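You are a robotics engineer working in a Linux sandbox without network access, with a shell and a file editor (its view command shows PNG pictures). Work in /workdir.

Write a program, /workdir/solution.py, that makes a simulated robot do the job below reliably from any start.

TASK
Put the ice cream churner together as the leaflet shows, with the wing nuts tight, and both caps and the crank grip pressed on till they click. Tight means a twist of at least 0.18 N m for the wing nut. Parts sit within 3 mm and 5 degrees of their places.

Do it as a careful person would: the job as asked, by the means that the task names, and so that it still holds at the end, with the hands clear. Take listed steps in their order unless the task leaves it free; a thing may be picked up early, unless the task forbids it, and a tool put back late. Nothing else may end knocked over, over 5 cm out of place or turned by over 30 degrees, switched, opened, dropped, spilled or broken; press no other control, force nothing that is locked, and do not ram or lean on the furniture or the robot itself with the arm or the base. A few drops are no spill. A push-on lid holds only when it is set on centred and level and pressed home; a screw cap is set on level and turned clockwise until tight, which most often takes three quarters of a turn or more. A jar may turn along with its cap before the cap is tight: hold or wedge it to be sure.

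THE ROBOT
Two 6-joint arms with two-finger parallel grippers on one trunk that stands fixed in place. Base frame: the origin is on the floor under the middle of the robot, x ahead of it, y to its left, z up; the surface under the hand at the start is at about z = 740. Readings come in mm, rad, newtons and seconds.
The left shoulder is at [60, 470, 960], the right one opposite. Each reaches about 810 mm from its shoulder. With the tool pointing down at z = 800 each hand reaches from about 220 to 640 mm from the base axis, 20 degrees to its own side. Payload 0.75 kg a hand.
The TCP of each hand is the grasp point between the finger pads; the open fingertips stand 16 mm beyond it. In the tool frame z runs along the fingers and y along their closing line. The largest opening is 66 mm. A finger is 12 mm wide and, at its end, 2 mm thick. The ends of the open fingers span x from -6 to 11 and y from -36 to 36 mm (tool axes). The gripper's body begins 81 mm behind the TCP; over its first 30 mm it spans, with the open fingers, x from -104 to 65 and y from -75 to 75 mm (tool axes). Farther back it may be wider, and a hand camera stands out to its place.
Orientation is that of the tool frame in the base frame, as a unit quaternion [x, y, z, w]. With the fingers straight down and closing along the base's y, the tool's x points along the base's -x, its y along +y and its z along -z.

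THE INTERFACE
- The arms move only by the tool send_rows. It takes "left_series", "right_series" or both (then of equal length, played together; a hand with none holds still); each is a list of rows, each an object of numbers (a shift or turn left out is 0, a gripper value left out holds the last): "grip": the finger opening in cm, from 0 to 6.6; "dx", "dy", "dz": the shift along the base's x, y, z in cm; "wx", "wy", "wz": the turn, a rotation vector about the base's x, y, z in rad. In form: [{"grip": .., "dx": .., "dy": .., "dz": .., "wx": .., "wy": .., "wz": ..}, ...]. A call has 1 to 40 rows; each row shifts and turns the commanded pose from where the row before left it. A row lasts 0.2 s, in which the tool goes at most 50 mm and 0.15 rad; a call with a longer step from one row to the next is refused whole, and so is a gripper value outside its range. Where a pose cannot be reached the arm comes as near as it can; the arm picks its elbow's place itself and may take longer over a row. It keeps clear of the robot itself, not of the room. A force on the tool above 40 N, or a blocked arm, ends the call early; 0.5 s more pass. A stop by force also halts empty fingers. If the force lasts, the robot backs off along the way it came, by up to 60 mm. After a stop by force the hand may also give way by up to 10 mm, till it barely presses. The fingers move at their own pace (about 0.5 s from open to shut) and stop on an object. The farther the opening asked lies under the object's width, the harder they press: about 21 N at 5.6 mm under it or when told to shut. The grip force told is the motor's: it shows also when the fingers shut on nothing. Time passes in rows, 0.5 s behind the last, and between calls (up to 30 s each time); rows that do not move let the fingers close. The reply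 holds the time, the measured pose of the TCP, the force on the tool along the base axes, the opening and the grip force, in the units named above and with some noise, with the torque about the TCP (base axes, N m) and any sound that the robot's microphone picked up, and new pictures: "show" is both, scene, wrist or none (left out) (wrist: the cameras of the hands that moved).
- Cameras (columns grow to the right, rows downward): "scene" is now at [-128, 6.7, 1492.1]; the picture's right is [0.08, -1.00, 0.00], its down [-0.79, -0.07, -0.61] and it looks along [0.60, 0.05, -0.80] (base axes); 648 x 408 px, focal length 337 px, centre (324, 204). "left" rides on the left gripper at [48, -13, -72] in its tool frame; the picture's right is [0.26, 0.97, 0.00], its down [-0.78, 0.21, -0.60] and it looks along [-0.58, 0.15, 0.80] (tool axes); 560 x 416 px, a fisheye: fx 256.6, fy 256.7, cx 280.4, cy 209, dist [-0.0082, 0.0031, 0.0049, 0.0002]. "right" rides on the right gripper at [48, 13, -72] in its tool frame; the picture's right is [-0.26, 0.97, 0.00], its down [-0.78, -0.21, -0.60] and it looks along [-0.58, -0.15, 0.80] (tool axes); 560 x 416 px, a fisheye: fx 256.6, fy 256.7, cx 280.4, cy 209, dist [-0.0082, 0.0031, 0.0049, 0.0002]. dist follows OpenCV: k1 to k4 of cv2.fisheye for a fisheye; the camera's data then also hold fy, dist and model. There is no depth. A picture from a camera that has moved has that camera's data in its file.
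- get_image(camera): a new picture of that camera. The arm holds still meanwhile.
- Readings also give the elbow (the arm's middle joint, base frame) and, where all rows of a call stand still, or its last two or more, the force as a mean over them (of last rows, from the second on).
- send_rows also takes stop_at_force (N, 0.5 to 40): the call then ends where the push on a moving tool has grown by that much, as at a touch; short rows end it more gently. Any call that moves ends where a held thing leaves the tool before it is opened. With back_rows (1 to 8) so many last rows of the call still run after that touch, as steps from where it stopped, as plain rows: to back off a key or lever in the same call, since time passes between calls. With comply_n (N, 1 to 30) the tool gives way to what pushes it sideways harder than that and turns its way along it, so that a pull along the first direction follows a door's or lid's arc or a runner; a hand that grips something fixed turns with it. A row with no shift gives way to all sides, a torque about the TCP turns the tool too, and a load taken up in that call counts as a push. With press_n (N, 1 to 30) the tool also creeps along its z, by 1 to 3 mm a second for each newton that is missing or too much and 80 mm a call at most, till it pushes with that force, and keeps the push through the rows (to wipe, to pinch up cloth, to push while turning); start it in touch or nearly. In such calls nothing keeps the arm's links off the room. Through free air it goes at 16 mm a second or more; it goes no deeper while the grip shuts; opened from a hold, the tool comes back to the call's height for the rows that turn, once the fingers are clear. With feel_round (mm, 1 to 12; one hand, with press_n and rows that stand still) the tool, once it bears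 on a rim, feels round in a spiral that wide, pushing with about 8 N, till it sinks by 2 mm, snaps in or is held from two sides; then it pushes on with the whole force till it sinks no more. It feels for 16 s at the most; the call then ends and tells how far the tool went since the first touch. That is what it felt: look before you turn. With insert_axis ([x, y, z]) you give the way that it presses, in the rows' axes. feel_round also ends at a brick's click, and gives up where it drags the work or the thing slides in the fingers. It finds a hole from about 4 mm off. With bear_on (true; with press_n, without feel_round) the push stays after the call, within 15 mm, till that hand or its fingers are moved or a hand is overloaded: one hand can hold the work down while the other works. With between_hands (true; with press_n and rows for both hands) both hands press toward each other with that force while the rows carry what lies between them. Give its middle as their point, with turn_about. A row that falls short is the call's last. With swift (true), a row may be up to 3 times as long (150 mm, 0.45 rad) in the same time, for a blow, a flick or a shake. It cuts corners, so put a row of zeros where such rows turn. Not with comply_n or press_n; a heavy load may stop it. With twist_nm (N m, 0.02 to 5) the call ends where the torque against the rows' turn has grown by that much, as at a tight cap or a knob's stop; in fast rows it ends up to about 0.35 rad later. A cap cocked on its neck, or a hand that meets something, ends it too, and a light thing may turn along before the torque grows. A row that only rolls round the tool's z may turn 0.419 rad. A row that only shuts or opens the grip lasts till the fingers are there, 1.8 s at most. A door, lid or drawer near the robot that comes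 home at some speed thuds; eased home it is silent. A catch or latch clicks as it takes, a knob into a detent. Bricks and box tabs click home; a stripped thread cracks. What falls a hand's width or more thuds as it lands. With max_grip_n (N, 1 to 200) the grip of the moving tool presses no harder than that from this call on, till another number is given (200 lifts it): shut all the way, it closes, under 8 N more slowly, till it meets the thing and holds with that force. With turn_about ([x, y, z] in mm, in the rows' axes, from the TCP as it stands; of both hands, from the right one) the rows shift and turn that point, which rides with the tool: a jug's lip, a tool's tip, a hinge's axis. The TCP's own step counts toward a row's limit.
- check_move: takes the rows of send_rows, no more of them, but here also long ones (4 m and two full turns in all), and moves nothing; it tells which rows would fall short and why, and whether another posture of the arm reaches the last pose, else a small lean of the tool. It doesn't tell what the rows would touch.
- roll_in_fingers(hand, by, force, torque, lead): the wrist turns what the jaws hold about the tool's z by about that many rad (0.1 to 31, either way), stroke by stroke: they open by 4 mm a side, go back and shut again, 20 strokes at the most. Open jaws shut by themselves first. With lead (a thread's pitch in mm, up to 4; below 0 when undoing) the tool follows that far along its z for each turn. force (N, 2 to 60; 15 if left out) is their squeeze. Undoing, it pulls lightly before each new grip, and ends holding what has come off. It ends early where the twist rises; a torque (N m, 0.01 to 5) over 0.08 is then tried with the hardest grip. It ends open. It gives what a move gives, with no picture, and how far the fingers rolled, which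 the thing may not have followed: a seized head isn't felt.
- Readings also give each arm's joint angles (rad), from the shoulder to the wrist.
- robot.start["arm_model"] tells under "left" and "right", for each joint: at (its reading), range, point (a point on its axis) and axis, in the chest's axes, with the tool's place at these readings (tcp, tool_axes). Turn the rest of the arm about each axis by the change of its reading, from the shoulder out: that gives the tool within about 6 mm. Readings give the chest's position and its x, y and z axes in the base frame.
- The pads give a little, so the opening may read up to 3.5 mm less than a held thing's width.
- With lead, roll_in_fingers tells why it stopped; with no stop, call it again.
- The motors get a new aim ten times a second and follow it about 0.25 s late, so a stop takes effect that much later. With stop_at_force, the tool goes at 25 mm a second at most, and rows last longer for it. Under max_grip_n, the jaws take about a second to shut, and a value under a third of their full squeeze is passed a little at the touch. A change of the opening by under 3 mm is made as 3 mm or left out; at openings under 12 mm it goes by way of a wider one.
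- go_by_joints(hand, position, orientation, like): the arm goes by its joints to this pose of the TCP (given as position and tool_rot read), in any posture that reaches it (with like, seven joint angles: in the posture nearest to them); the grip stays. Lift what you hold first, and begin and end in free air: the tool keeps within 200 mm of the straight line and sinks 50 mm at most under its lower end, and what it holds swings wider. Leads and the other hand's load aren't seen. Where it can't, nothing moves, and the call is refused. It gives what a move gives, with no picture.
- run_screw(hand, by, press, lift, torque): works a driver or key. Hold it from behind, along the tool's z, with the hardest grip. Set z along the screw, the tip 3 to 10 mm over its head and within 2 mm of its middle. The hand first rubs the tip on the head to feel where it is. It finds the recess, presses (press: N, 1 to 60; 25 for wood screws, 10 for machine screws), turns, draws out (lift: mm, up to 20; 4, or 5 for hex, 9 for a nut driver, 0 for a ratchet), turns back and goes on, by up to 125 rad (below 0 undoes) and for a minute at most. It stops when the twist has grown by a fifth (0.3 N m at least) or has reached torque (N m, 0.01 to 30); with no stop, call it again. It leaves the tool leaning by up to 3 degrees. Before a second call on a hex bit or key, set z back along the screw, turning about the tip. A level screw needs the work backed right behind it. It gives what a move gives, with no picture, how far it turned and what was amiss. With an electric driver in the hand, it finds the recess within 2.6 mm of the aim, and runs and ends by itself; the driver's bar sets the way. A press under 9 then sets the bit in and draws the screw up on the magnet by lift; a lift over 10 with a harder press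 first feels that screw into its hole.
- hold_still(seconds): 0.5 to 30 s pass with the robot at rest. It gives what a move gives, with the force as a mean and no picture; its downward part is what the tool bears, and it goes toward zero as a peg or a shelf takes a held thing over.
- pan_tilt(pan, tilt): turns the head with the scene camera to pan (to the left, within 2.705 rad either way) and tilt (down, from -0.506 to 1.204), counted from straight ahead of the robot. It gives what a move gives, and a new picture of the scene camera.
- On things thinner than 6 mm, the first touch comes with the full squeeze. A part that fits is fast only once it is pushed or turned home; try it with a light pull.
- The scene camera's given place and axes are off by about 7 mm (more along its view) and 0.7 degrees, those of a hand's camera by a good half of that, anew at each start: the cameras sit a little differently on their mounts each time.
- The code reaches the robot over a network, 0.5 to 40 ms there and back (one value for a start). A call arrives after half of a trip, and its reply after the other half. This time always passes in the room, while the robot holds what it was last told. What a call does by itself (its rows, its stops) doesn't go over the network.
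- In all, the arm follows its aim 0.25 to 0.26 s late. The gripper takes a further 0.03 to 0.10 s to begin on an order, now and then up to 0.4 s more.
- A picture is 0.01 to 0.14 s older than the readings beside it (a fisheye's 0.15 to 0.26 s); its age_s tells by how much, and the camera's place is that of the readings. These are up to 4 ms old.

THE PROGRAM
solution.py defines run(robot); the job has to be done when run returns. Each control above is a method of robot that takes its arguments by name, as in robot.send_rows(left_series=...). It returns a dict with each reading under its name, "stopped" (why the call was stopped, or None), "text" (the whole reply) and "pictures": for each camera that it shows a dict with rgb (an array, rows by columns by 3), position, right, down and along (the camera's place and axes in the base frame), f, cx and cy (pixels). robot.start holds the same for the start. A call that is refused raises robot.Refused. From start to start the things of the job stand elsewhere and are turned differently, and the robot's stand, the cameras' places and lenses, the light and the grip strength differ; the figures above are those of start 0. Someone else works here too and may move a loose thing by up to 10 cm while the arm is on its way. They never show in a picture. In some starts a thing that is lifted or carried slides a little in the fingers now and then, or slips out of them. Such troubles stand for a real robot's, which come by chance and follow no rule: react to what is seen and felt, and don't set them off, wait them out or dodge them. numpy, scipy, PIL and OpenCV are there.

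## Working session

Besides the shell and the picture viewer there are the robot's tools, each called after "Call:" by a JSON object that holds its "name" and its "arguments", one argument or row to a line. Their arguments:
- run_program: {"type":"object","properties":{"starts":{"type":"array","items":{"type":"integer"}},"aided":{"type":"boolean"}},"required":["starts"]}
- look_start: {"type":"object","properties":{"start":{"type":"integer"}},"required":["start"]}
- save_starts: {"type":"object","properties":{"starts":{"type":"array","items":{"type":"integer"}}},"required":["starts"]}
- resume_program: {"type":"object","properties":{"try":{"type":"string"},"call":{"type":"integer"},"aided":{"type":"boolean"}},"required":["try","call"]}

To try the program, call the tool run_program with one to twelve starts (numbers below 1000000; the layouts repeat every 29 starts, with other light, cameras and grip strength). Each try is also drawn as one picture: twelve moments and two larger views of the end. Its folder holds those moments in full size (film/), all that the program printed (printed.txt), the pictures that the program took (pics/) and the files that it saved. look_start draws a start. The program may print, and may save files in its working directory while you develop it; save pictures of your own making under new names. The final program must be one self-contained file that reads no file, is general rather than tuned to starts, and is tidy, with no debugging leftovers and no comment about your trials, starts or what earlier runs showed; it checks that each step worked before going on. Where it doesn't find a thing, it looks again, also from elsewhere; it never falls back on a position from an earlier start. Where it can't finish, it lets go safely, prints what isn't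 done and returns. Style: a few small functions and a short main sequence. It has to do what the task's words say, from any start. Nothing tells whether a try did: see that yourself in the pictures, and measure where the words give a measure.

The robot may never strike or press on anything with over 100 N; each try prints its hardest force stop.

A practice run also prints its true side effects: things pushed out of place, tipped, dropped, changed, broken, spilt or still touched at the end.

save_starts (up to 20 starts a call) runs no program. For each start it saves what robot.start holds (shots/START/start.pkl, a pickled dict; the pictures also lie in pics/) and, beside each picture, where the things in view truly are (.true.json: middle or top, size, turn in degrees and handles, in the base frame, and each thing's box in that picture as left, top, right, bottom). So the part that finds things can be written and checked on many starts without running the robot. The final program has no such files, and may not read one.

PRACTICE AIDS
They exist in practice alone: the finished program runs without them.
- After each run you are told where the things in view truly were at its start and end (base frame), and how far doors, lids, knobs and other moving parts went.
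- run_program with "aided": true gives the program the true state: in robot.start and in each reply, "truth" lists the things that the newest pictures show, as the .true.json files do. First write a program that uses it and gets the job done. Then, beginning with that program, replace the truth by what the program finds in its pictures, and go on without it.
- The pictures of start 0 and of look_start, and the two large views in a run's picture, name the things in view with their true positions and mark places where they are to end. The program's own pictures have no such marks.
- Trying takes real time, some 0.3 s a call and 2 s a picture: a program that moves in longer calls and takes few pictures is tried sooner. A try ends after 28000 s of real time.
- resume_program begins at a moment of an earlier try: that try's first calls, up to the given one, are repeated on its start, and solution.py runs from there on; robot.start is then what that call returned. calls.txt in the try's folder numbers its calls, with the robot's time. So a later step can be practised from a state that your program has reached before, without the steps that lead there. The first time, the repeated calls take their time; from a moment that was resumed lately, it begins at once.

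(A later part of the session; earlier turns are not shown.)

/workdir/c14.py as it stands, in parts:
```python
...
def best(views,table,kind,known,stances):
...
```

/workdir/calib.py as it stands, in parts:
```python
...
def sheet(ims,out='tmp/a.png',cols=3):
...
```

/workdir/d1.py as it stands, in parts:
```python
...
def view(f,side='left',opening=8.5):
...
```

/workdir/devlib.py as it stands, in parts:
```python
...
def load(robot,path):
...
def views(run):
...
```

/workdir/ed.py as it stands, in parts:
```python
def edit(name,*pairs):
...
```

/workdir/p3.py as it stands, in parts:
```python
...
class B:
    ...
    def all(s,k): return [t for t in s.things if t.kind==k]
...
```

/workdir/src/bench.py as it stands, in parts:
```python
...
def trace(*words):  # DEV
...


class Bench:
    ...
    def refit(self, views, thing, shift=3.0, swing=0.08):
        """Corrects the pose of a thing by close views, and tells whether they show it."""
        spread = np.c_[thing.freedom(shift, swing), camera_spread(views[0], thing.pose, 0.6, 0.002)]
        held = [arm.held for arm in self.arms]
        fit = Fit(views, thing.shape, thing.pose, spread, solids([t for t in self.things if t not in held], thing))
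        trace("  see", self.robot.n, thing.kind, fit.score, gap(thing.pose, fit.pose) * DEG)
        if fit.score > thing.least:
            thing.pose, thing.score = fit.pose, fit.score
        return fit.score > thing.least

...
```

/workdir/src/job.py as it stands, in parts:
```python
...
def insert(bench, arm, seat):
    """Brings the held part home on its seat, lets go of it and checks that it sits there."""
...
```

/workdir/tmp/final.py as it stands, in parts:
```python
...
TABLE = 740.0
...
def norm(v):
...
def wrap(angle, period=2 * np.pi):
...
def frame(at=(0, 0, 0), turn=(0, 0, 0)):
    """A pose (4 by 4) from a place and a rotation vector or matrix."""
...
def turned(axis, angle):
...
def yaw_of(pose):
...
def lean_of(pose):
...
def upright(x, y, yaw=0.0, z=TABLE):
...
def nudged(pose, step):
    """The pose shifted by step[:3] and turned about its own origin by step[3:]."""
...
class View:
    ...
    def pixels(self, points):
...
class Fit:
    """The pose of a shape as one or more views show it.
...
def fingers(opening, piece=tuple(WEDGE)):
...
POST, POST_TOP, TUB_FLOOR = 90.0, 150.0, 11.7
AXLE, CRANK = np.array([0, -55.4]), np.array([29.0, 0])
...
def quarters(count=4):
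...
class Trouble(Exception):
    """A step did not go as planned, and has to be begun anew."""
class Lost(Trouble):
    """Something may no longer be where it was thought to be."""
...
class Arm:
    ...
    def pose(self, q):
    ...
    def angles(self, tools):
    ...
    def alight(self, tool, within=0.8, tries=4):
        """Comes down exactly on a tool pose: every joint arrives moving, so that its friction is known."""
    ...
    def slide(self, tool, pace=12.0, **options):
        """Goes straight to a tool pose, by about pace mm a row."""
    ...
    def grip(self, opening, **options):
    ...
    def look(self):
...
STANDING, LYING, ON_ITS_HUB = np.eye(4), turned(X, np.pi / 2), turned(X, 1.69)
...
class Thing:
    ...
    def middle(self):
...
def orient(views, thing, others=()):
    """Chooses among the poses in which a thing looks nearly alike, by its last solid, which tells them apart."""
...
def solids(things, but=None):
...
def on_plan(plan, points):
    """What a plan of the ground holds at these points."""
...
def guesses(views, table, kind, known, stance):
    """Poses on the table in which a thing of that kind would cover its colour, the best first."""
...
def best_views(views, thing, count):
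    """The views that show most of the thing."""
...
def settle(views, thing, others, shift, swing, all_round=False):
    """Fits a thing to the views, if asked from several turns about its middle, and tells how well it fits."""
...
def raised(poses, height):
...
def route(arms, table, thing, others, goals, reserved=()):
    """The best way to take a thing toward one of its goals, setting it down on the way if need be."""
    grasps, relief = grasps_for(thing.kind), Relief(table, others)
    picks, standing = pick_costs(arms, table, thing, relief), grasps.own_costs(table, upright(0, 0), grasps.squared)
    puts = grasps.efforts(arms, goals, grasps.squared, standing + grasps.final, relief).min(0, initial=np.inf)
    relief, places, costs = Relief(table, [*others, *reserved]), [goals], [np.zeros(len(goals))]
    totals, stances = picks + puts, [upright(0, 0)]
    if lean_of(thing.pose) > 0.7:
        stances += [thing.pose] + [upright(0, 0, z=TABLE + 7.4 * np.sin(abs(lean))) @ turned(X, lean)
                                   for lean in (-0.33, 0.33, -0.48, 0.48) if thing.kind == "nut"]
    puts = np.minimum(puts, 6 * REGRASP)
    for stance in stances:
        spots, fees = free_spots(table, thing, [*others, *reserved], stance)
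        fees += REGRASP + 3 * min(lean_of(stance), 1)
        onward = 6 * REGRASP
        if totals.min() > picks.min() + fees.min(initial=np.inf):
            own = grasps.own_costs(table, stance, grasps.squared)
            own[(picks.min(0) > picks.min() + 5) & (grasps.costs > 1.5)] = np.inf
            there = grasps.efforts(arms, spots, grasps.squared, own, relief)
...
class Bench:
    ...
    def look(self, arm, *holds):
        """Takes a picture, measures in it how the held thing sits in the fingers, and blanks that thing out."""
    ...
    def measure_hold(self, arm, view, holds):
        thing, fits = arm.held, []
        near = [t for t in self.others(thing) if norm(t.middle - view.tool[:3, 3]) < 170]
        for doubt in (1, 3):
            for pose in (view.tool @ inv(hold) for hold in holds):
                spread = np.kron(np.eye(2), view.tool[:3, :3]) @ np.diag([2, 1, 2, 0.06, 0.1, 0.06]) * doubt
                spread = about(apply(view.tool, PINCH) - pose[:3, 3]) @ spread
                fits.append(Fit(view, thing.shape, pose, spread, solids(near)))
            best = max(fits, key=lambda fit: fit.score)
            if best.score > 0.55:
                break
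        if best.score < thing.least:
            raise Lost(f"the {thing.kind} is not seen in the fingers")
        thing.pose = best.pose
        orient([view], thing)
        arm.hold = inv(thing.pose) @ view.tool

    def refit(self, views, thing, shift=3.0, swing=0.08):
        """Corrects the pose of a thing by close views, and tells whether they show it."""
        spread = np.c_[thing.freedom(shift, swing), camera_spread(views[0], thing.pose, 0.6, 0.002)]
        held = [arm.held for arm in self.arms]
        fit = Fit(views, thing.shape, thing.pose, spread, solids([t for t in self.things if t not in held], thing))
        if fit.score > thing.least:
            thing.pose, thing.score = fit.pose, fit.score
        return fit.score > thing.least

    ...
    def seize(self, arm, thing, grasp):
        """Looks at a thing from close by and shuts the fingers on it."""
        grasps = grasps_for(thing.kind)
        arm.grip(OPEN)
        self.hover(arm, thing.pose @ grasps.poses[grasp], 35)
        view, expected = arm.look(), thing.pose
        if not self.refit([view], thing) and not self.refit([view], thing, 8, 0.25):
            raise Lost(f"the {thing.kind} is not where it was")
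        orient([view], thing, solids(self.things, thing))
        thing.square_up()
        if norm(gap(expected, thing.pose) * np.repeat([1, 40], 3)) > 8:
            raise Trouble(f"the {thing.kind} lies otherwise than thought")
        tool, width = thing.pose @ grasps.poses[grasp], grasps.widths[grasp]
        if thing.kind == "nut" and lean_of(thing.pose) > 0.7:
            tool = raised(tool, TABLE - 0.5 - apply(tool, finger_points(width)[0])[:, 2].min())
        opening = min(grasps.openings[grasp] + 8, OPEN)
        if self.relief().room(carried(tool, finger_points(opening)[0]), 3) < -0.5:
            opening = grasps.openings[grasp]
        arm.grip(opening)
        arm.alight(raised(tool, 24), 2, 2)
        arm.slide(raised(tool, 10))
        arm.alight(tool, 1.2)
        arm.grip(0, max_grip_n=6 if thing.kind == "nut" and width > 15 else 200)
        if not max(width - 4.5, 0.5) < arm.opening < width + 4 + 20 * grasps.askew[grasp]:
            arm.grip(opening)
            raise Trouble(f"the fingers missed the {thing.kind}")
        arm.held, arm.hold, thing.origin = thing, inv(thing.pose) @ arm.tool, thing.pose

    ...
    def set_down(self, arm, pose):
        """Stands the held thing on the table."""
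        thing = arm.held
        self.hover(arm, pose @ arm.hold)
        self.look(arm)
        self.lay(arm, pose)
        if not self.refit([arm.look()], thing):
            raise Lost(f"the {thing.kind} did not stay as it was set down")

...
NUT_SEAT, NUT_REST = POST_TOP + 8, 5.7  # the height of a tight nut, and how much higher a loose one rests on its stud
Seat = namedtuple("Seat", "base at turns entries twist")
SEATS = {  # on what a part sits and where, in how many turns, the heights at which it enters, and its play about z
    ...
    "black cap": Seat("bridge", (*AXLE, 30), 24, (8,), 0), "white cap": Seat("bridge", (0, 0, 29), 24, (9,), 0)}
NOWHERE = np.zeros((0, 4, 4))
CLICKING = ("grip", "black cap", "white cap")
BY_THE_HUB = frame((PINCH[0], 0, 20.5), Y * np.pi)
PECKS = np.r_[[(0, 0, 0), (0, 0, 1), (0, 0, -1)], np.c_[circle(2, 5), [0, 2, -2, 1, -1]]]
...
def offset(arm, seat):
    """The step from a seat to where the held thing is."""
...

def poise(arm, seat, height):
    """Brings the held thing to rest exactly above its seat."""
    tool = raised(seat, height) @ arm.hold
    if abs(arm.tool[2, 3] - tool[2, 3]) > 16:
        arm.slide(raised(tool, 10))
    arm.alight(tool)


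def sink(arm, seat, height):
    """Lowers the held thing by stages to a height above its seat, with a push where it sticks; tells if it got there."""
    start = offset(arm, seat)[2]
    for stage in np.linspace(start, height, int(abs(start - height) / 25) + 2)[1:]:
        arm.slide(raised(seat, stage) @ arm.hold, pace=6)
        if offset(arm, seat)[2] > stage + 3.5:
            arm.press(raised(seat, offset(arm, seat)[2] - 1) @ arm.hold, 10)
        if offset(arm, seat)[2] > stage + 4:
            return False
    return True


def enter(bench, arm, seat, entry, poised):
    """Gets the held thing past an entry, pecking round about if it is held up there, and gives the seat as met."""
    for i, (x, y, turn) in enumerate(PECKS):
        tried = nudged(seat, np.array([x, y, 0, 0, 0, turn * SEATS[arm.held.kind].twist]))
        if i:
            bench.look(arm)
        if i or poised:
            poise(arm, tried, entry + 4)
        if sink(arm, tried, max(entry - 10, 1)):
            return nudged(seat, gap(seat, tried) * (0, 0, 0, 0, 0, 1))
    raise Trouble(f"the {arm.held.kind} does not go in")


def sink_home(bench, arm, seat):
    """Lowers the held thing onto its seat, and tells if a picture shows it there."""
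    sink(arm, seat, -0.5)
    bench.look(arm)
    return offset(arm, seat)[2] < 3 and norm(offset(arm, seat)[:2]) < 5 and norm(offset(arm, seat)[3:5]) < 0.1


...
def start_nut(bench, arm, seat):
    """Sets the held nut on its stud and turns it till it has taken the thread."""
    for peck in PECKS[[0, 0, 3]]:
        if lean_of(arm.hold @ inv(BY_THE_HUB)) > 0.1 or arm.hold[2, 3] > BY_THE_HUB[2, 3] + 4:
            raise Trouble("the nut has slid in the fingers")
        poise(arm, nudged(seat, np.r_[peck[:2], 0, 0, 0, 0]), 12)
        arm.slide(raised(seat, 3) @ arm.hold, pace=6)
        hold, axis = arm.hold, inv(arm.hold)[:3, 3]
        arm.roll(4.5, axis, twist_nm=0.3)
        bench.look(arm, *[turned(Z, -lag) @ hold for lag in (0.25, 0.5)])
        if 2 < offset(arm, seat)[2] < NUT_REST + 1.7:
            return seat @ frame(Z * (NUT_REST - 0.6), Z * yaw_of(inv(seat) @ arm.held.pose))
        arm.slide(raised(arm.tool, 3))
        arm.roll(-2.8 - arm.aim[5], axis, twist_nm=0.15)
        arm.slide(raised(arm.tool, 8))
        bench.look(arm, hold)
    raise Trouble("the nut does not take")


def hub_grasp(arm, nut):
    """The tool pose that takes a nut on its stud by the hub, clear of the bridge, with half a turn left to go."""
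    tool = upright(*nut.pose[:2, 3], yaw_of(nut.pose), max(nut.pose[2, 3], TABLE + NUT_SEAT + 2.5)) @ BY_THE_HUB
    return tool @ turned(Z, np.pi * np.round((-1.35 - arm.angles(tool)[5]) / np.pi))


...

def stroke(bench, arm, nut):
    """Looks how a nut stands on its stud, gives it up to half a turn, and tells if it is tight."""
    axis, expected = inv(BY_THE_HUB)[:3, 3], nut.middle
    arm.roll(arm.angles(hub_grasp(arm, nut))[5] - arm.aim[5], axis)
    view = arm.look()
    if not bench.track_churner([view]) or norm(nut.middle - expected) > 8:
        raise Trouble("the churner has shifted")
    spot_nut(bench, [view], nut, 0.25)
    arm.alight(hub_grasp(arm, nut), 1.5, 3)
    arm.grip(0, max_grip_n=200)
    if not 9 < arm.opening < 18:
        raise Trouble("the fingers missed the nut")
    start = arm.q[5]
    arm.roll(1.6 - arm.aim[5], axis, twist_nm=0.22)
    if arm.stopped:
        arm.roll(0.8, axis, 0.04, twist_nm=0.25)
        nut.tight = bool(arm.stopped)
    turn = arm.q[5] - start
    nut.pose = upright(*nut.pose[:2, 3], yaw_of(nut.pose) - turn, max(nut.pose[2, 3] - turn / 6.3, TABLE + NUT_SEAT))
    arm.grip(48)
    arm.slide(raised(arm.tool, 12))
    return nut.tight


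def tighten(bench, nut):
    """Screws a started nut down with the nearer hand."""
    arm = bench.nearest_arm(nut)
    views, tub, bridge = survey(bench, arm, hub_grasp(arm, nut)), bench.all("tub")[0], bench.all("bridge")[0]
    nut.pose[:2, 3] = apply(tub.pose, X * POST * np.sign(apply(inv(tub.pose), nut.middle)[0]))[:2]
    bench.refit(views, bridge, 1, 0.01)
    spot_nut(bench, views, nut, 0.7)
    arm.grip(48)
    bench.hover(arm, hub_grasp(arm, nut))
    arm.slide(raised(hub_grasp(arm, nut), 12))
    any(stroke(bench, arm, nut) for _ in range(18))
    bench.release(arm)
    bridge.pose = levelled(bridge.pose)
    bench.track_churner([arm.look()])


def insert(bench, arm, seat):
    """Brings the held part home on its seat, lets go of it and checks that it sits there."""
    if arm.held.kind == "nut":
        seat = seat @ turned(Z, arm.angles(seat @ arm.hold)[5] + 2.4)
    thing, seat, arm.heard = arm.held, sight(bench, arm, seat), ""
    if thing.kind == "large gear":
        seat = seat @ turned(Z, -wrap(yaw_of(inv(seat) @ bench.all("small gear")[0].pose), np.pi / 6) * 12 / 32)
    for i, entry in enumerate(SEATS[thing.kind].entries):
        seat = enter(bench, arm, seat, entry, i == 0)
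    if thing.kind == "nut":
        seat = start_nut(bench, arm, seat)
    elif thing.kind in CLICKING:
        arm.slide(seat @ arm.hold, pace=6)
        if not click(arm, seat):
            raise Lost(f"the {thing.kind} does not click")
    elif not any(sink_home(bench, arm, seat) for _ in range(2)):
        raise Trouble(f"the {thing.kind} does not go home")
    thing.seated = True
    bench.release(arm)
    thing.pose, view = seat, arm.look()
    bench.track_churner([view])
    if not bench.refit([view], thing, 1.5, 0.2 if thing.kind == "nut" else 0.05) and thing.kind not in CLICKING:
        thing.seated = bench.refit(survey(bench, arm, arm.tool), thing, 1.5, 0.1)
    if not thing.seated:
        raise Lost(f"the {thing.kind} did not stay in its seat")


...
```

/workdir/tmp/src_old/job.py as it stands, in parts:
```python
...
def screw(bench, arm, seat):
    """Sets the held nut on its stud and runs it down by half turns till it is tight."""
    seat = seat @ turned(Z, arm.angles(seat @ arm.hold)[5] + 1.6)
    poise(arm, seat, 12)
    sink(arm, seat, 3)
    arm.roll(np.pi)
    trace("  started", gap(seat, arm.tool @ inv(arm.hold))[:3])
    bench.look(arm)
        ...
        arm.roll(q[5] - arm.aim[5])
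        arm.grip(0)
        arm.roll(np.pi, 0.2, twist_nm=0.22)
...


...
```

View /workdir/tmp/a.png

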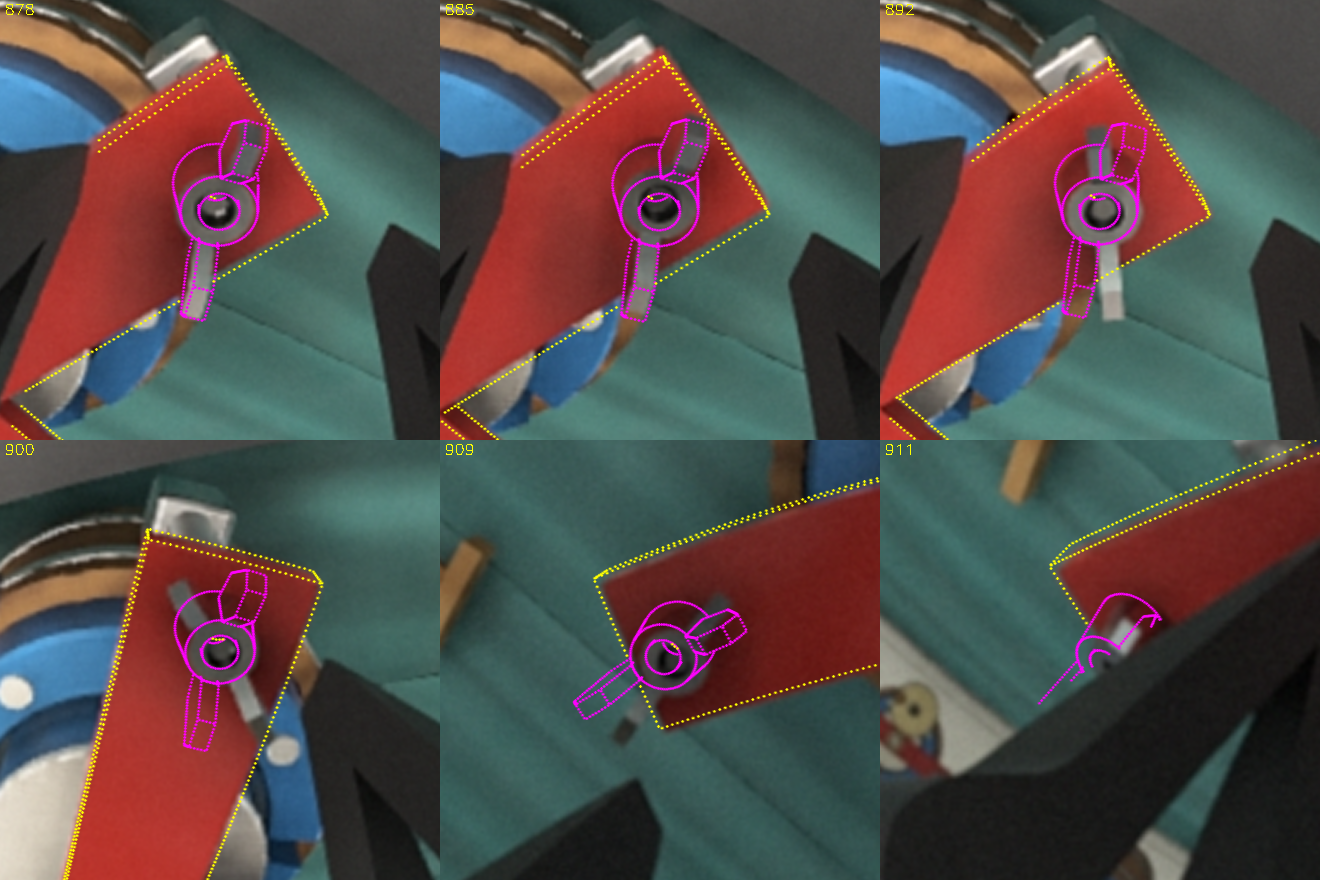

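```bash
cd /workdir; export OMP_NUM_THREADS=1 OPENBLAS_NUM_THREADS=1; python3 s.py 041_start32 810 896 | awk '$3==2 || $3>20' | cut -c1-150; cat src/geom.py src/kine.py ed.py
```

```text
810 l 2 t 2080.7 aim [-1.26  0.46  1.24 -0.    1.4  -0.52] q [-1.26  0.48  1.27  0.    1.39 -0.52] tcp [209.21   5.39 948.13] w [-0.7   4.5  -2.3  -0.
817 l 2 t 2090.3 aim [-1.26  0.5   1.29 -0.    1.33 -0.53] q [-1.26  0.5   1.31  0.    1.31 -0.53] tcp [210.31   3.61 922.1 ] w [-0.3   2.6   4.4  -0.
819 l 2 t 2097.6 aim [-1.27  0.5   1.29 -0.    1.35  1.6 ] q [-1.26  0.5   1.31 -0.01  1.33  1.59] tcp [205.51   4.79 921.91] w [ 0.3  -1.5   0.4   0.
821 l 26 t 2104.7 aim [-1.25  0.48  1.26 -0.01  1.38 -1.55] q [-1.26  0.5   1.28 -0.    1.37 -1.55] tcp [208.61   6.4  931.08] w [-0.6  -1.5  -1.4   0
824 l 2 t 2108.9 aim [-1.27  0.49  1.3  -0.    1.33 -1.56] q [-1.27  0.5   1.32  0.    1.32 -1.57] tcp [205.23   5.36 920.61] w [-1.2   4.5   0.4  -0.
825 l 26 t 2116.3 aim [-1.28  0.49  1.3  -0.    1.33  1.6 ] q [-1.26  0.5   1.33  0.    1.31  1.59] tcp [209.39   5.6  920.31] w [ 2.3   0.5  -0.1  -0
826 l 2 t 2117.4 aim [-1.28  0.49  1.3  -0.    1.33  1.6 ] q [-1.28  0.5   1.33 -0.    1.31  1.6 ] tcp [200.59   4.71 920.39] w [ 0.6   1.2   0.1  -0.
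828 l 26 t 2124.5 aim [-1.26  0.47  1.28 -0.01  1.36 -1.53] q [-1.27  0.49  1.3  -0.01  1.36 -1.53] tcp [203.99   7.01 932.  ] w [-2.5   7.3  -2.4  -0
831 l 2 t 2128.9 aim [-1.26  0.49  1.3  -0.01  1.33 -1.58] q [-1.26  0.5   1.32 -0.    1.32 -1.59] tcp [209.6    5.7  920.68] w [ 1.1  -0.7   5.5   0.
832 l 26 t 2135.4 aim [-1.27  0.49  1.3  -0.01  1.33  1.6 ] q [-1.27  0.5   1.32 -0.01  1.31  1.6 ] tcp [203.     4.03 920.19] w [ 1.4  -3.1   3.3   0
833 l 2 t 2137.4 aim [-1.27  0.49  1.3  -0.01  1.33  1.6 ] q [-1.27  0.5   1.32 -0.01  1.31  1.6 ] tcp [203.1    3.69 920.21] w [ 1.1  -2.4   0.1   0.
835 l 26 t 2144.4 aim [-1.26  0.47  1.27 -0.02  1.36 -1.56] q [-1.26  0.49  1.3  -0.01  1.35 -1.56] tcp [205.51   5.4  930.61] w [-1.4   3.1  -1.8  -0
838 l 2 t 2148.6 aim [-1.27  0.49  1.3  -0.    1.33 -1.54] q [-1.27  0.5   1.32 -0.    1.32 -1.55] tcp [203.9    3.92 923.2 ] w [-0.5   0.9   3.1   0.
839 l 26 t 2156.8 aim [-1.28  0.49  1.3  -0.    1.33  1.6 ] q [-1.27  0.49  1.32  0.    1.31  1.59] tcp [207.01   3.61 922.9 ] w [ 1.5   4.2   1.2  -0
840 l 2 t 2158.7 aim [-1.28  0.49  1.3  -0.    1.33  1.6 ] q [-1.26  0.49  1.32  0.    1.3   1.59] tcp [207.89   3.61 922.79] w [ 1.1  -2.6   0.3   0.
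842 l 26 t 2165.9 aim [-1.25  0.47  1.28 -0.01  1.35 -1.54] q [-1.26  0.49  1.3   0.    1.34 -1.54] tcp [211.32   5.09 932.71] w [ 0.    1.2  -1.4  -0
845 l 2 t 2170.1 aim [-1.26  0.49  1.3  -0.01  1.33 -1.55] q [-1.26  0.5   1.32  0.    1.31 -1.56] tcp [207.38   4.03 921.5 ] w [-1.7   6.7   0.9  -0.
846 l 26 t 2178.3 aim [-1.28  0.49  1.3  -0.01  1.33  1.6 ] q [-1.27  0.5   1.32 -0.01  1.31  1.59] tcp [202.     2.6  921.11] w [-0.7   2.1   3.2  -0
847 l 2 t 2180.3 aim [-1.28  0.49  1.3  -0.01  1.33  1.6 ] q [-1.27  0.5   1.32 -0.01  1.31  1.6 ] tcp [202.11   2.38 921.12] w [ 1.   -2.5   1.1   0.
849 l 26 t 2187.4 aim [-1.26  0.48  1.27 -0.02  1.36 -1.56] q [-1.26  0.5   1.29 -0.01  1.35 -1.56] tcp [205.     3.93 930.69] w [ 0.7  -2.6  -1.    0
852 l 2 t 2191.6 aim [-1.28  0.5   1.3  -0.01  1.33 -1.55] q [-1.28  0.51  1.31  0.    1.32 -1.56] tcp [201.11   2.2  919.7 ] w [-0.4   1.6   3.9   0.
853 l 26 t 2199.7 aim [-1.29  0.5   1.3  -0.01  1.33  1.6 ] q [-1.27  0.5   1.32  0.    1.3   1.59] tcp [206.01   1.9  919.61] w [ 3.    0.2  -1.   -0
854 l 2 t 2200.8 aim [-1.29  0.5   1.3  -0.01  1.33  1.6 ] q [-1.28  0.5   1.32 -0.01  1.31  1.6 ] tcp [196.59   0.99 919.4 ] w [ 0.9  -0.4   1.2  -0.
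856 l 26 t 2208.0 aim [-1.27  0.47  1.27 -0.02  1.36 -1.53] q [-1.28  0.49  1.3  -0.01  1.34 -1.54] tcp [199.21   2.33 930.88] w [ 0.   -1.   -1.6   0
859 l 2 t 2212.2 aim [-1.27  0.5   1.29 -0.01  1.33 -1.6 ] q [-1.27  0.51  1.31 -0.    1.32 -1.6 ] tcp [204.69   1.13 922.1 ] w [-1.7   4.6   1.3  -0.
860 l 26 t 2218.8 aim [-1.28  0.5   1.29 -0.01  1.33  1.6 ] q [-1.28  0.5   1.31 -0.01  1.31  1.59] tcp [199.21  -0.29 921.9 ] w [-1.5   6.5  -0.4  -0
861 l 2 t 2220.7 aim [-1.28  0.5   1.29 -0.01  1.33  1.6 ] q [-1.28  0.5   1.31 -0.01  1.31  1.59] tcp [199.41  -0.6  921.9 ] w [ 1.   -2.6   0.8   0.
863 l 26 t 2227.8 aim [-1.26  0.48  1.26 -0.02  1.36 -1.57] q [-1.27  0.5   1.29 -0.01  1.34 -1.57] tcp [202.12   0.52 929.59] w [ 1.   -2.9  -2.2  -0
866 l 2 t 2232.0 aim [-1.28  0.5   1.29 -0.01  1.33 -1.57] q [-1.28  0.51  1.31 -0.    1.32 -1.58] tcp [199.   -0.1 919.9] w [ 0.4   0.7   3.4   0.15 
867 l 26 t 2239.3 aim [-1.29  0.5   1.29 -0.01  1.33  1.6 ] q [-1.28  0.51  1.31 -0.    1.31  1.59] tcp [202.9   -0.72 919.59] w [ 2.7   0.5   1.5  -0
868 l 2 t 2240.4 aim [-1.29  0.5   1.29 -0.01  1.33  1.6 ] q [-1.29  0.51  1.31 -0.01  1.31  1.6 ] tcp [194.4   -1.9  919.29] w [-0.7   1.6   0.7  -0.
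870 l 26 t 2247.5 aim [-1.27  0.48  1.26 -0.02  1.36 -1.53] q [-1.28  0.5   1.29 -0.01  1.35 -1.54] tcp [197.52  -0.48 931.1 ] w [-1.6   2.5  -1.6   0
873 l 2 t 2251.9 aim [-1.28  0.51  1.28 -0.01  1.33 -1.58] q [-1.28  0.51  1.3  -0.    1.31 -1.59] tcp [201.61  -1.83 921.3 ] w [-1.1   2.3   3.9  -0.
874 l 26 t 2258.9 aim [-1.29  0.51  1.28 -0.01  1.33  1.6 ] q [-1.29  0.51  1.3  -0.01  1.32  1.59] tcp [197.02  -2.94 921.01] w [-1.1   3.4   1.7  -0
875 l 2 t 2260.1 aim [-1.29  0.51  1.28 -0.01  1.33  1.6 ] q [-1.29  0.51  1.3  -0.01  1.32  1.6 ] tcp [196.77  -1.95 920.31] w [-1.6   4.    0.8  -0.
877 l 26 t 2267.1 aim [-1.27  0.49  1.25 -0.02  1.37 -1.56] q [-1.28  0.51  1.28 -0.01  1.36 -1.56] tcp [200.09   0.19 929.51] w [ 0.   -0.3  -1.8  -0
880 l 2 t 2271.4 aim [-1.29  0.51  1.28 -0.01  1.34 -1.56] q [-1.29  0.51  1.3   0.    1.32 -1.56] tcp [197.4   -2.49 919.99] w [-0.9   5.3   0.1  -0.
881 l 26 t 2277.1 aim [-1.3   0.51  1.28 -0.01  1.34  1.6 ] q [-1.28  0.51  1.3  -0.    1.31  1.59] tcp [199.99  -2.8  919.69] w [ 1.6   3.1  -0.5  -0
882 l 2 t 2279.1 aim [-1.3   0.51  1.28 -0.01  1.34  1.6 ] q [-1.28  0.51  1.3  -0.    1.31  1.6 ] tcp [200.18  -3.2  919.59] w [ 1.2  -3.3   1.1   0.
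884 l 26 t 2286.1 aim [-1.27  0.49  1.25 -0.01  1.36 -1.54] q [-1.28  0.51  1.28 -0.    1.35 -1.53] tcp [202.81  -1.82 928.8 ] w [ 1.8  -3.   -0.8  -0
887 l 2 t 2290.4 aim [-1.28  0.51  1.27 -0.    1.34 -1.53] q [-1.28  0.52  1.29  0.    1.33 -1.54] tcp [201.51  -1.78 920.51] w [ 0.3   1.3   2.8  -0.
888 l 26 t 2297.7 aim [-1.29  0.51  1.27 -0.    1.34  1.6 ] q [-1.29  0.52  1.29 -0.01  1.33  1.58] tcp [193.2   -3.72 919.91] w [-0.8  -0.8   5.6  -0
889 l 2 t 2299.7 aim [-1.29  0.51  1.27 -0.    1.34  1.6 ] q [-1.29  0.52  1.29 -0.01  1.33  1.58] tcp [193.41  -3.81 919.89] w [ 0.3  -2.5   0.2   0.
891 l 26 t 2306.7 aim [-1.28  0.49  1.24 -0.02  1.37 -1.57] q [-1.29  0.51  1.27 -0.01  1.36 -1.57] tcp [196.29  -2.5  932.88] w [-0.9   5.6  -1.3   0
894 l 2 t 2311.4 aim [-1.29  0.51  1.27 -0.    1.33 -1.94] q [-1.29  0.51  1.29 -0.    1.32 -1.94] tcp [195.51  -4.32 922.31] w [-1.7   4.6   2.9  -0.
895 l 29 t 2312.8 aim [-1.3   0.51  1.27 -0.    1.33  1.6 ] q [-1.3   0.51  1.29 -0.01  1.33 -1.64] tcp [189.99  -5.5  922.59] w [-0.2  -2.9   2.5   0
896 l 21 t 2319.9 aim [-1.3   0.51  1.29 -0.01  1.32 -0.84] q [-1.3   0.51  1.29 -0.03  1.33 -0.83] tcp [186.29  -5.07 922.7 ] w [-3.9   9.2   0.    0
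from collections import namedtuple
from contextlib import suppress
from functools import cache, cached_property

import cv2
import numpy as np
from numpy.linalg import inv
from scipy.spatial import ConvexHull
from scipy.spatial.transform import Rotation

X, Y, Z = np.eye(3)
TABLE = 740.0


# ---------------------------------------------------------------- geometry

def unit(v):
    return v / np.maximum(np.linalg.norm(v, axis=-1, keepdims=True), 1e-9)


def norm(v):
    return float(np.linalg.norm(v))


def wrap(angle, period=2 * np.pi):
    return (angle + period / 2) % period - period / 2


def frame(at=(0, 0, 0), turn=(0, 0, 0)):
    """A pose (4 by 4) from a place and a rotation vector or matrix."""
    pose = np.eye(4)
    turn = np.asarray(turn, float)
    pose[:3, :3] = turn if turn.ndim == 2 else cv2.Rodrigues(turn)[0]
    pose[:3, 3] = at
    return pose


def turned(axis, angle):
    return frame(turn=axis * angle)


def apply(pose, points):
    return np.asarray(points, float) @ pose[:3, :3].T + pose[:3, 3]


def rotvec(pose):
    return Rotation.from_matrix(pose[:3, :3]).as_rotvec()


def yaw_of(pose):
    return np.arctan2(pose[1, 0], pose[0, 0])


def lean_of(pose):
    return np.arccos(np.clip(pose[2, 2], -1, 1))


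def upright(x, y, yaw=0.0, z=TABLE):
    return frame((x, y, z), Z * yaw)


def nudged(pose, step):
    """The pose shifted by step[:3] and turned about its own origin by step[3:]."""
    return frame(pose[:3, 3] + step[:3], frame(turn=step[3:])[:3, :3] @ pose[:3, :3])


def gap(a, b):
    """The step that nudges pose a onto pose b."""
    return np.r_[b[:3, 3] - a[:3, 3], rotvec(b @ inv(a))]


def polar(radius, angles):
    return np.stack([radius * np.cos(angles), radius * np.sin(angles)], -1)


def circle(radius, count=32, at=(0, 0)):
    return polar(radius, np.arange(count) * 2 * np.pi / count) + at


def lattice(low, high, step):
    return np.stack(np.meshgrid(*[np.arange(a, b, step) for a, b in zip(low, high)], indexing="ij"), -1)


def level(points, z):
    return np.concatenate([points, np.full_like(points[..., :1], z)], -1)


def about(arm):
    """Turns a step about a point into the same step about an origin that lies arm before it."""
    return np.block([[np.eye(3), np.cross(np.eye(3), arm)], [np.zeros((3, 3)), np.eye(3)]])
from geom import *


# ---------------------------------------------------------------- kinematics

SIDES = {"left": 1, "right": -1}
UPPER, FORE, HAND = np.array([59.55, 0, 300]), 300.0, 199.75
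LOWEST = np.array([-2.6, -1.5, 0.40, -2.0, 0.15, -2.95])
HIGHEST = np.array([2.6, 1.24, 2.9, 2.0, 2.1, 2.95])


def shoulder(side):
    return np.array([60, 470 * SIDES[side], 960.0])


def links(side, q):
    """The frames of the six joints and of the tool."""
    steps = ((shoulder(side), Z, q[0]), (0 * X, Y, q[1]), (UPPER, Y, q[2] - np.pi / 2), (0 * X, X, q[3]),
             (FORE * X, Y, q[4]), (0 * X, X, q[5]), (HAND * X, Y, np.pi / 2))
    frames = [np.eye(4)]
    for at, axis, angle in steps:
        frames.append(frames[-1] @ frame(at, axis * angle))
    return frames[1:]


def forward(side, q):
    return links(side, q)[-1]


def jacobian(side, q):
    *joints, tool = links(side, q)
    axes = [joint[:3, i] for joint, i in zip(joints, (2, 1, 1, 0, 1, 0))]
    return np.array([np.r_[np.cross(a, tool[:3, 3] - j[:3, 3]), a] for a, j in zip(axes, joints)]).T


def backward(side, tools):
    """The joint angles for one tool pose or an array of them, with the elbow up and the wrist bent down."""
    x, y, z = np.moveaxis(tools[..., :3, 3] - HAND * tools[..., :3, 2] - shoulder(side), -1, 0)
    upper, crank, span = norm(UPPER), np.arctan2(UPPER[0], UPPER[2]), np.sqrt(x * x + y * y + z * z)
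    lift = np.arccos(np.clip((upper ** 2 + span ** 2 - FORE ** 2) / (2 * upper * span), -1, 1))
    fold = np.arccos(np.clip((upper ** 2 + FORE ** 2 - span ** 2) / (2 * upper * FORE), -1, 1))
    q = [np.arctan2(y, x), np.arctan2(np.hypot(x, y), z) - lift - crank, np.pi - fold + crank]
    c0, s0, c, s = np.cos(q[0]), np.sin(q[0]), np.sin(q[1] + q[2]), -np.cos(q[1] + q[2])
    forearm = np.moveaxis([[c0 * c, s0 * c, -s], [-s0, c0, 0 * s], [c0 * s, s0 * s, c]], (0, 1), (-2, -1))
    m = forearm @ tools[..., :3, :3]
    return np.stack(q + [np.arctan2(m[..., 1, 2], -m[..., 2, 2]), np.arccos(np.clip(m[..., 0, 2], -1, 1)),
                         np.arctan2(m[..., 0, 1], -m[..., 0, 0])], -1)


def leeway(q):
    """How far a posture is from the nearest joint limit (rad, below zero if beyond it)."""
    return np.minimum(q - LOWEST, HIGHEST - q).min(-1)


def tool_pose(at, heading, tilt=0.0, roll=0.0):
    """The tool pointing down, tilted toward the heading, then rolled about its own axis."""
    return frame(at, Z * heading) @ turned(Y, np.pi - tilt) @ turned(Z, roll)
def edit(name,*pairs):
    s=open(f'/workdir/src/{name}.py').read()
    for a,b in pairs:
        if isinstance(a,tuple):
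            i=s.index(a[0]); j=s.index(a[1],i) if a[1] else len(s); s=s[:i]+b+s[j:]
        else:
            assert s.count(a)==1,(name,a,s.count(a)); s=s.replace(a,b)
    open(f'/workdir/src/{name}.py','w').write(s)
```

```bash
cd /workdir; export OMP_NUM_THREADS=1 OPENBLAS_NUM_THREADS=1; cp -r src tmp/src_041; cat > tmp/e1.py <<'E'
from ed import edit
edit('job',
(('Seat = namedtuple','NOWHERE ='),'''Seat = namedtuple("Seat", "base at turns entries twist asides", defaults=(0, (0, 0, 0)))
SEATS = {  # on what a part sits and where, in how many turns, the heights at which it enters, its play about z, and
    # how far along its x it has most room at each entry
    "pack": Seat("tub", (0, 0, TUB_FLOOR), 4, (78, 57, 6), 0.04, (-1.5, 2, 1)),
    "can": Seat("tub", (0, 0, TUB_FLOOR), 24, (96,)), "dasher": Seat("can", (0, 0, 4.3), 4, (110,)),
    "lid": Seat("can", (0, 0, 109), 24, (66, 36, 6)), "bridge": Seat("tub", (0, 0, POST_TOP), 2, (38, 16, 7)),
    "nut": Seat("tub", (POST, 0, NUT_SEAT), 4, ()), "small gear": Seat("bridge", (0, 0, 8), 4, (30, 17), 0.1),
    "large gear": Seat("bridge", (*AXLE, 9), 1, (29, 7), 0.03), "grip": Seat("large gear", (*CRANK, 8), 24, (20,)),
    "black cap": Seat("bridge", (*AXLE, 30), 24, (8,)), "white cap": Seat("bridge", (0, 0, 29), 24, (9,))}
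'''),
(('def poise(','def sink('),'''def poise(bench, arm, seat, height):
    """Brings the held thing to rest exactly above its seat, and once more if it has slid in the fingers."""
    if abs(offset(arm, seat)[2] - height) > 16:
        arm.slide(raised(seat, height + 10) @ arm.hold)
    for _ in range(2):
        arm.alight(raised(seat, height) @ arm.hold)
        bench.look(arm)
        trace("  over", height, offset(arm, seat) * DEG)
        if norm(offset(arm, raised(seat, height))[:3] * (1, 1, 0.5)) < 1.6:
            return


'''),
('if offset(arm, seat)[2] > stage + 3.5:','if offset(arm, seat)[2] > stage + 3.5 and arm.held.kind != "pack":'),
(('def enter(','def sink_home('),'''def enter(bench, arm, seat, number):
    """Gets the held thing past an entry, pecking round about if it is held up there, and gives the seat as met."""
    fitting = SEATS[arm.held.kind]
    entry, aside = fitting.entries[number], fitting.asides[number]
    for i, (x, y, turn) in enumerate(PECKS):
        met = seat @ turned(Z, turn * fitting.twist)
        tried = frame((x, y, 0)) @ met @ frame(X * aside)
        if i or not number or aside > 1:
            poise(bench, arm, tried, entry + 4)
        if sink(arm, tried, max(entry - 9, 1)):
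            return met
    raise Trouble(f"the {arm.held.kind} does not go in")


'''),
('poise(arm, nudged(seat, np.r_[peck[:2], 0, 0, 0, 0]), 12)','poise(bench, arm, nudged(seat, np.r_[peck[:2], 0, 0, 0, 0]), 12)'),
(('    tool = upright(*nut.pose[:2, 3], yaw_of(nut.pose), max(','def stroke('),'''    pose = upright(*nut.pose[:2, 3], yaw_of(nut.pose), max(nut.pose[2, 3], TABLE + NUT_SEAT + 1))
    return pose @ turned(Z, np.pi * np.round((1.35 + arm.angles(pose @ BY_THE_HUB)[5]) / np.pi)) @ BY_THE_HUB


def spot_nut(bench, views, nut):
    """Corrects where a nut stands on its stud and how it is turned."""
    height = nut.pose[2, 3]
    if not bench.refit(views, nut, 1.2, 0.3):
        nut.seated = False
        raise Lost("the nut is not on its stud")
    nut.pose = upright(*nut.pose[:2, 3], yaw_of(nut.pose), height)


'''),
('''    spot_nut(bench, [view], nut, 0.25)
''','''    spot_nut(bench, [view], nut)
    arm.grip(25)
'''),
('nut.tight = bool(arm.stopped)','nut.tight = bool(arm.stopped) and arm.opening > 9'),
('spot_nut(bench, views, nut, 0.7)','spot_nut(bench, views, nut)'),
('''    for i, entry in enumerate(SEATS[thing.kind].entries):
        seat = enter(bench, arm, seat, entry, i == 0)
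''','''    for number in range(len(SEATS[thing.kind].entries)):
        seat = enter(bench, arm, seat, number)
'''),
)
edit('bench',
('''        thing.pose = best.pose
        orient([view], thing)
''','''        thing.pose = best.pose
        if thing.kind == "nut" and arm.opening > 25:  # held by its tips, it may be set down as if its wings lay level
            thing.pose = best.pose @ turned(Z, wrap(yaw_of(inv(best.pose) @ view.tool @ turned(Z, np.pi / 2)), np.pi))
        orient([view], thing)
'''),
(('        held = [arm.held for arm in self.arms]','        trace("  see"'),'''        around = solids([t for t in self.things if all(t is not arm.held for arm in self.arms)], thing)
        turns = quarters(8)[:4] if thing.kind == "nut" and lean_of(thing.pose) < 0.7 and swing > 0.15 else [STANDING]
        fit = max((Fit(views, thing.shape, thing.pose @ turn, spread, around) for turn in turns),
                  key=lambda fit: fit.score)
'''),
('arm.grip(0, max_grip_n=6 if thing.kind == "nut" and width > 15 else 200)','arm.grip(0)'),
('if not self.refit([arm.look()], thing):\n            raise Lost(f"the {thing.kind} did not stay as','if not self.refit([arm.look()], thing, 3, 0.2):\n            raise Lost(f"the {thing.kind} did not stay as'),
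)
edit('job',('arm.grip(0, max_grip_n=200)','arm.grip(0)'))
edit('plan',
(('        stances += [thing.pose] +','    puts = np.minimum(puts, 6'),'''        stances += [upright(0, 0, z=TABLE + 7.4 * np.sin(abs(lean))) @ turned(X, lean)
                    for lean in (-0.33, 0.33, -0.48, 0.48) if thing.kind == "nut"] + [thing.pose]
'''))
E
python3 tmp/e1.py && python3 build.py; cat p3.py; cat c8.py | head -40; (/usr/bin/time -v python3 p3.py 27 8 10 2>&1 | grep -v "^\s[A-LN-Z]" )
```

```text
twice: set() unused: []
long: [1667] dev: [] 1909 lines
from p1 import *
import job
from job import seats,SEATS,KINDS
STEPS=[k for k in SEATS for _ in range(KINDS[k].count)]
class B:
    def __init__(s,things): s.things=things
    def all(s,k): return [t for t in s.things if t.kind==k]
def move(arms,table,thing,things,goals,log,ghost=[]):
    for leg in range(5):
        others=[o for o in things if o is not thing]; way=route(arms,table,thing,others,goals,ghost)
        if not np.isfinite(way.cost): log.append(thing.kind+' STUCK'); return False
        G=grasps_for(thing.kind); i=best_place(way.arm,thing,G.squared[way.grasp],G.widths[way.grasp]+12,Relief(table,others),way)
        if i is None: log.append(thing.kind+' NOPLACE'); return False
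        thing.pose=way.places[i]; done=i<len(goals)
        if lean_of(thing.pose)<.7: thing.pose=upright(*thing.pose[:2,3],yaw_of(thing.pose)) if not done else thing.pose
        if not done or way.cost>3: log.append('%s%s:%s%.0f'%(thing.kind[:7],'' if done else '>',way.arm.side[0],way.cost)+(' [w%d a%d]'%(G.widths[way.grasp],np.degrees(np.arccos(-G.squared[way.grasp][2,2]))) if thing.kind=='nut' else ''))
        if done or not len(goals): thing.seated=done; return True
    log.append('LOOP')
if __name__=='__main__':
  for s in map(int,sys.argv[1:]):
    arms,table,things=fake(s); table.leaflet*=0; t0=time.time(); log=[]
    tub=[t for t in things if t.kind=='tub'][0]; site,blockers=work_site(arms,table,tub,[t for t in things if t is not tub])
    log.append('tub %d,%d,%d>%d,%d,%d'%(*tub.pose[:2,3],yaw_of(tub.pose)*57.3%180,*site[:2,3],yaw_of(site)*57.3%180))
    ghost=[Thing('tub',nudged(tub.pose,gap(tub.pose,site)*k/4)) for k in range(1,4)]+churner_at(site)
    for t in blockers: move(arms,table,t,things,np.zeros((0,4,4)),log,ghost)
    tub.pose=site; log.append('|')
    for kind in STEPS:
        C=[t for t in things if t.kind==kind and not t.seated]
        if not C: continue
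        try: goals=seats(B(things),kind)
        except IndexError: continue
        t=min(C,key=lambda t:route(arms,table,t,[o for o in things if o is not t],goals).cost) if len(C)>1 else C[0]
        move(arms,table,t,things,goals,log)
    print(s,' '.join(log),'%.0fs'%(time.time()-t0),flush=True)
from c4 import *
from tune import *
import surv
def offline(s):
    arms={}
    for side in SIDES:
        a=arms[side]=Arm.__new__(Arm); a.side=side; a.mount=camera_mount(side); a.correct(np.zeros(12))
    V=[]
    for side,q,op,pic in surv.survey(s):
        v=View(pic)
        if side!='scene': mask_fingers(v,camera_mount(side),op); v.arm,v.q=arms[side],q
        V.append(v)
    return list(arms.values()),V
if __name__=='__main__':
  for s in map(int,sys.argv[1:]):
    t0=time.time(); arms,V=offline(s); table,things=understand(arms,V[0],V[1:]); T=[Thing(k,p) for k,p in truth(s)]
    a=np.array([f.middle[:2] for f in things]); b=np.array([min((t for t in T if t.kind==f.kind),key=lambda t:norm(t.middle-f.middle)).middle[:2] for f in things])
    ok=np.linalg.norm(a-b,axis=1)<15; c=b[ok].mean(0); za=(a-c)@[1,1j]; zb=(b-c)@[1,1j]; sh=(za-zb)[ok].mean(); k=((za-sh)*zb.conj())[ok].sum()/(abs(zb[ok])**2).sum()
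    print(s,len(things),'shift %.1f %.1f scale %.4f rot %.2f'%(sh.real,sh.imag,abs(k),np.angle(k)*57.3),'res',np.round(abs(za-sh-k*zb),1),'%.0fs'%(time.time()-t0))
    print('    nuts',[(round(lean_of(t.pose)*57.3),round(np.arcsin(t.pose[2,0])*57.3),round(apply(t.pose,t.shape.points)[:,2].min()-740,1)) for t in things if t.kind in('nut','bridge')])
    import devlib; devlib.Saver(open(f'tmp/w{s}.pkl','wb')).dump((arms,table,things))
    for arm in arms:
        r=np.array([gap(v.pose,arm.pose(v.q)@arm.mount) for v in V if v.arm is arm])*DEG
        print('   ',arm.offsets*57.3,arm.errors[6:]*DEG,'m',gap(camera_mount(arm.side),arm.mount)*DEG,'r %.2f %.2f'%(np.sqrt((r[:,:3]**2).mean()),np.sqrt((r[:,3:]**2).mean())))
bash: line 332: /usr/bin/time: No such file or directory
```

```bash
cd /workdir; export OMP_NUM_THREADS=1 OPENBLAS_NUM_THREADS=1; (python3 p3.py 27 8 10 > tmp/o1.txt 2>&1 &) ; cat > tmp/t_cap.py <<'E'
import sys; sys.path.insert(0,'/workdir')
from devlib import *
from job import *
import resource
from calib import sheet
r,b=load(None,'041_start41/m113')
V=views('041_start41'); vs=[v for n,v in V.items() if 207<n<243]
print(len(vs),[t.kind for t in b.things])
p=np.array([[[197,-366,740.]]]); print('open',on_plan(np.float32(b.table.open),p),'top',on_plan(np.float32(b.table.top),p),on_plan(b.table.bare,p))
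for st in (STANDING,LYING):
    for m,pose in guesses(vs,b.table,'white cap',b.things,st)[:3]:
        t=Thing('white cap',pose); print(round(m,3),t.middle,settle(vs,t,b.things,8,0.25,all_round=True),t.middle)
t=Thing('white cap',upright(195,-369)); print(settle(vs,t,b.things,3,0.1),t.middle)
ims=[]
for v in best_views(vs,t,6):
    c=v.pixels(t.middle[None])[0]; s=4
    ims.append(cv2.warpAffine(v.rgb[...,::-1].copy(),np.array([[s,0,150-c[0]*s],[0,s,150-c[1]*s]]),(300,300),flags=cv2.INTER_CUBIC))
ims.append(cv2.resize(np.uint8(np.dstack([b.table.bare*255,b.table.open*128,b.table.top*128])),(300,300)))
sheet(ims,cols=4)
print(resource.getrusage(0).ru_maxrss/1000,'MB')
E
python3 tmp/t_cap.py; free -m; sleep 100; cat tmp/o1.txt
```

```text
16 ['tub', 'pack', 'pack', 'pack', 'pack', 'large gear', 'lid', 'bridge', 'can', 'dasher', 'small gear', 'rest', 'grip', 'black cap', 'nut', 'nut']
open [[1.]] top [[1.]] [[0.06]]
0.196 [ 749.77 -316.84  748.  ] 0.16133386235584662 [ 759.92 -333.25  748.  ]
0.178 [704.84 144.41 748.  ] 0.2629198671800127 [736.7  145.81 748.  ]
0.173 [ 846.55 -332.01  748.  ] 0.17409635346231103 [ 859.64 -328.21  748.  ]
0.201 [ 751.49 -319.21  747.5 ] 0.14656375365114635 [ 758.58 -332.69  747.5 ]
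0.184 [706.07 140.51 747.5 ] 0.2573133383323303 [694.63  98.01 747.5 ]
0.181 [ 844.9 -333.3  747.5] 0.233028223970632 [ 871.22 -330.45  747.5 ]
0.5385399545132339 [ 196.52 -368.8   748.  ]
993.092 MB
               total        used        free      shared  buff/cache   available
Mem:            3984         586        3161          13         468        3398
Swap:              0           0           0
27 tub 316,111,16>280,-20,153 small g>:l29 | pack:l3 nut STUCK nut STUCK 20s
8 tub 421,41,179>350,-50,144 nut>:r32 [w34 a90] white c>:r28 | pack>:l6 nut>:r9 [w34 a74] nut>:r19 [w34 a74] nut>:r9 [w34 a74] large g>:l6 grip>:r16 30s
10 tub 437,-128,89>320,-40,150 lid>:l28 small g>:r28 | pack>:l6 pack>:l11 nut>:r9 [w34 a74] nut>:r9 [w34 a74] 31s
```

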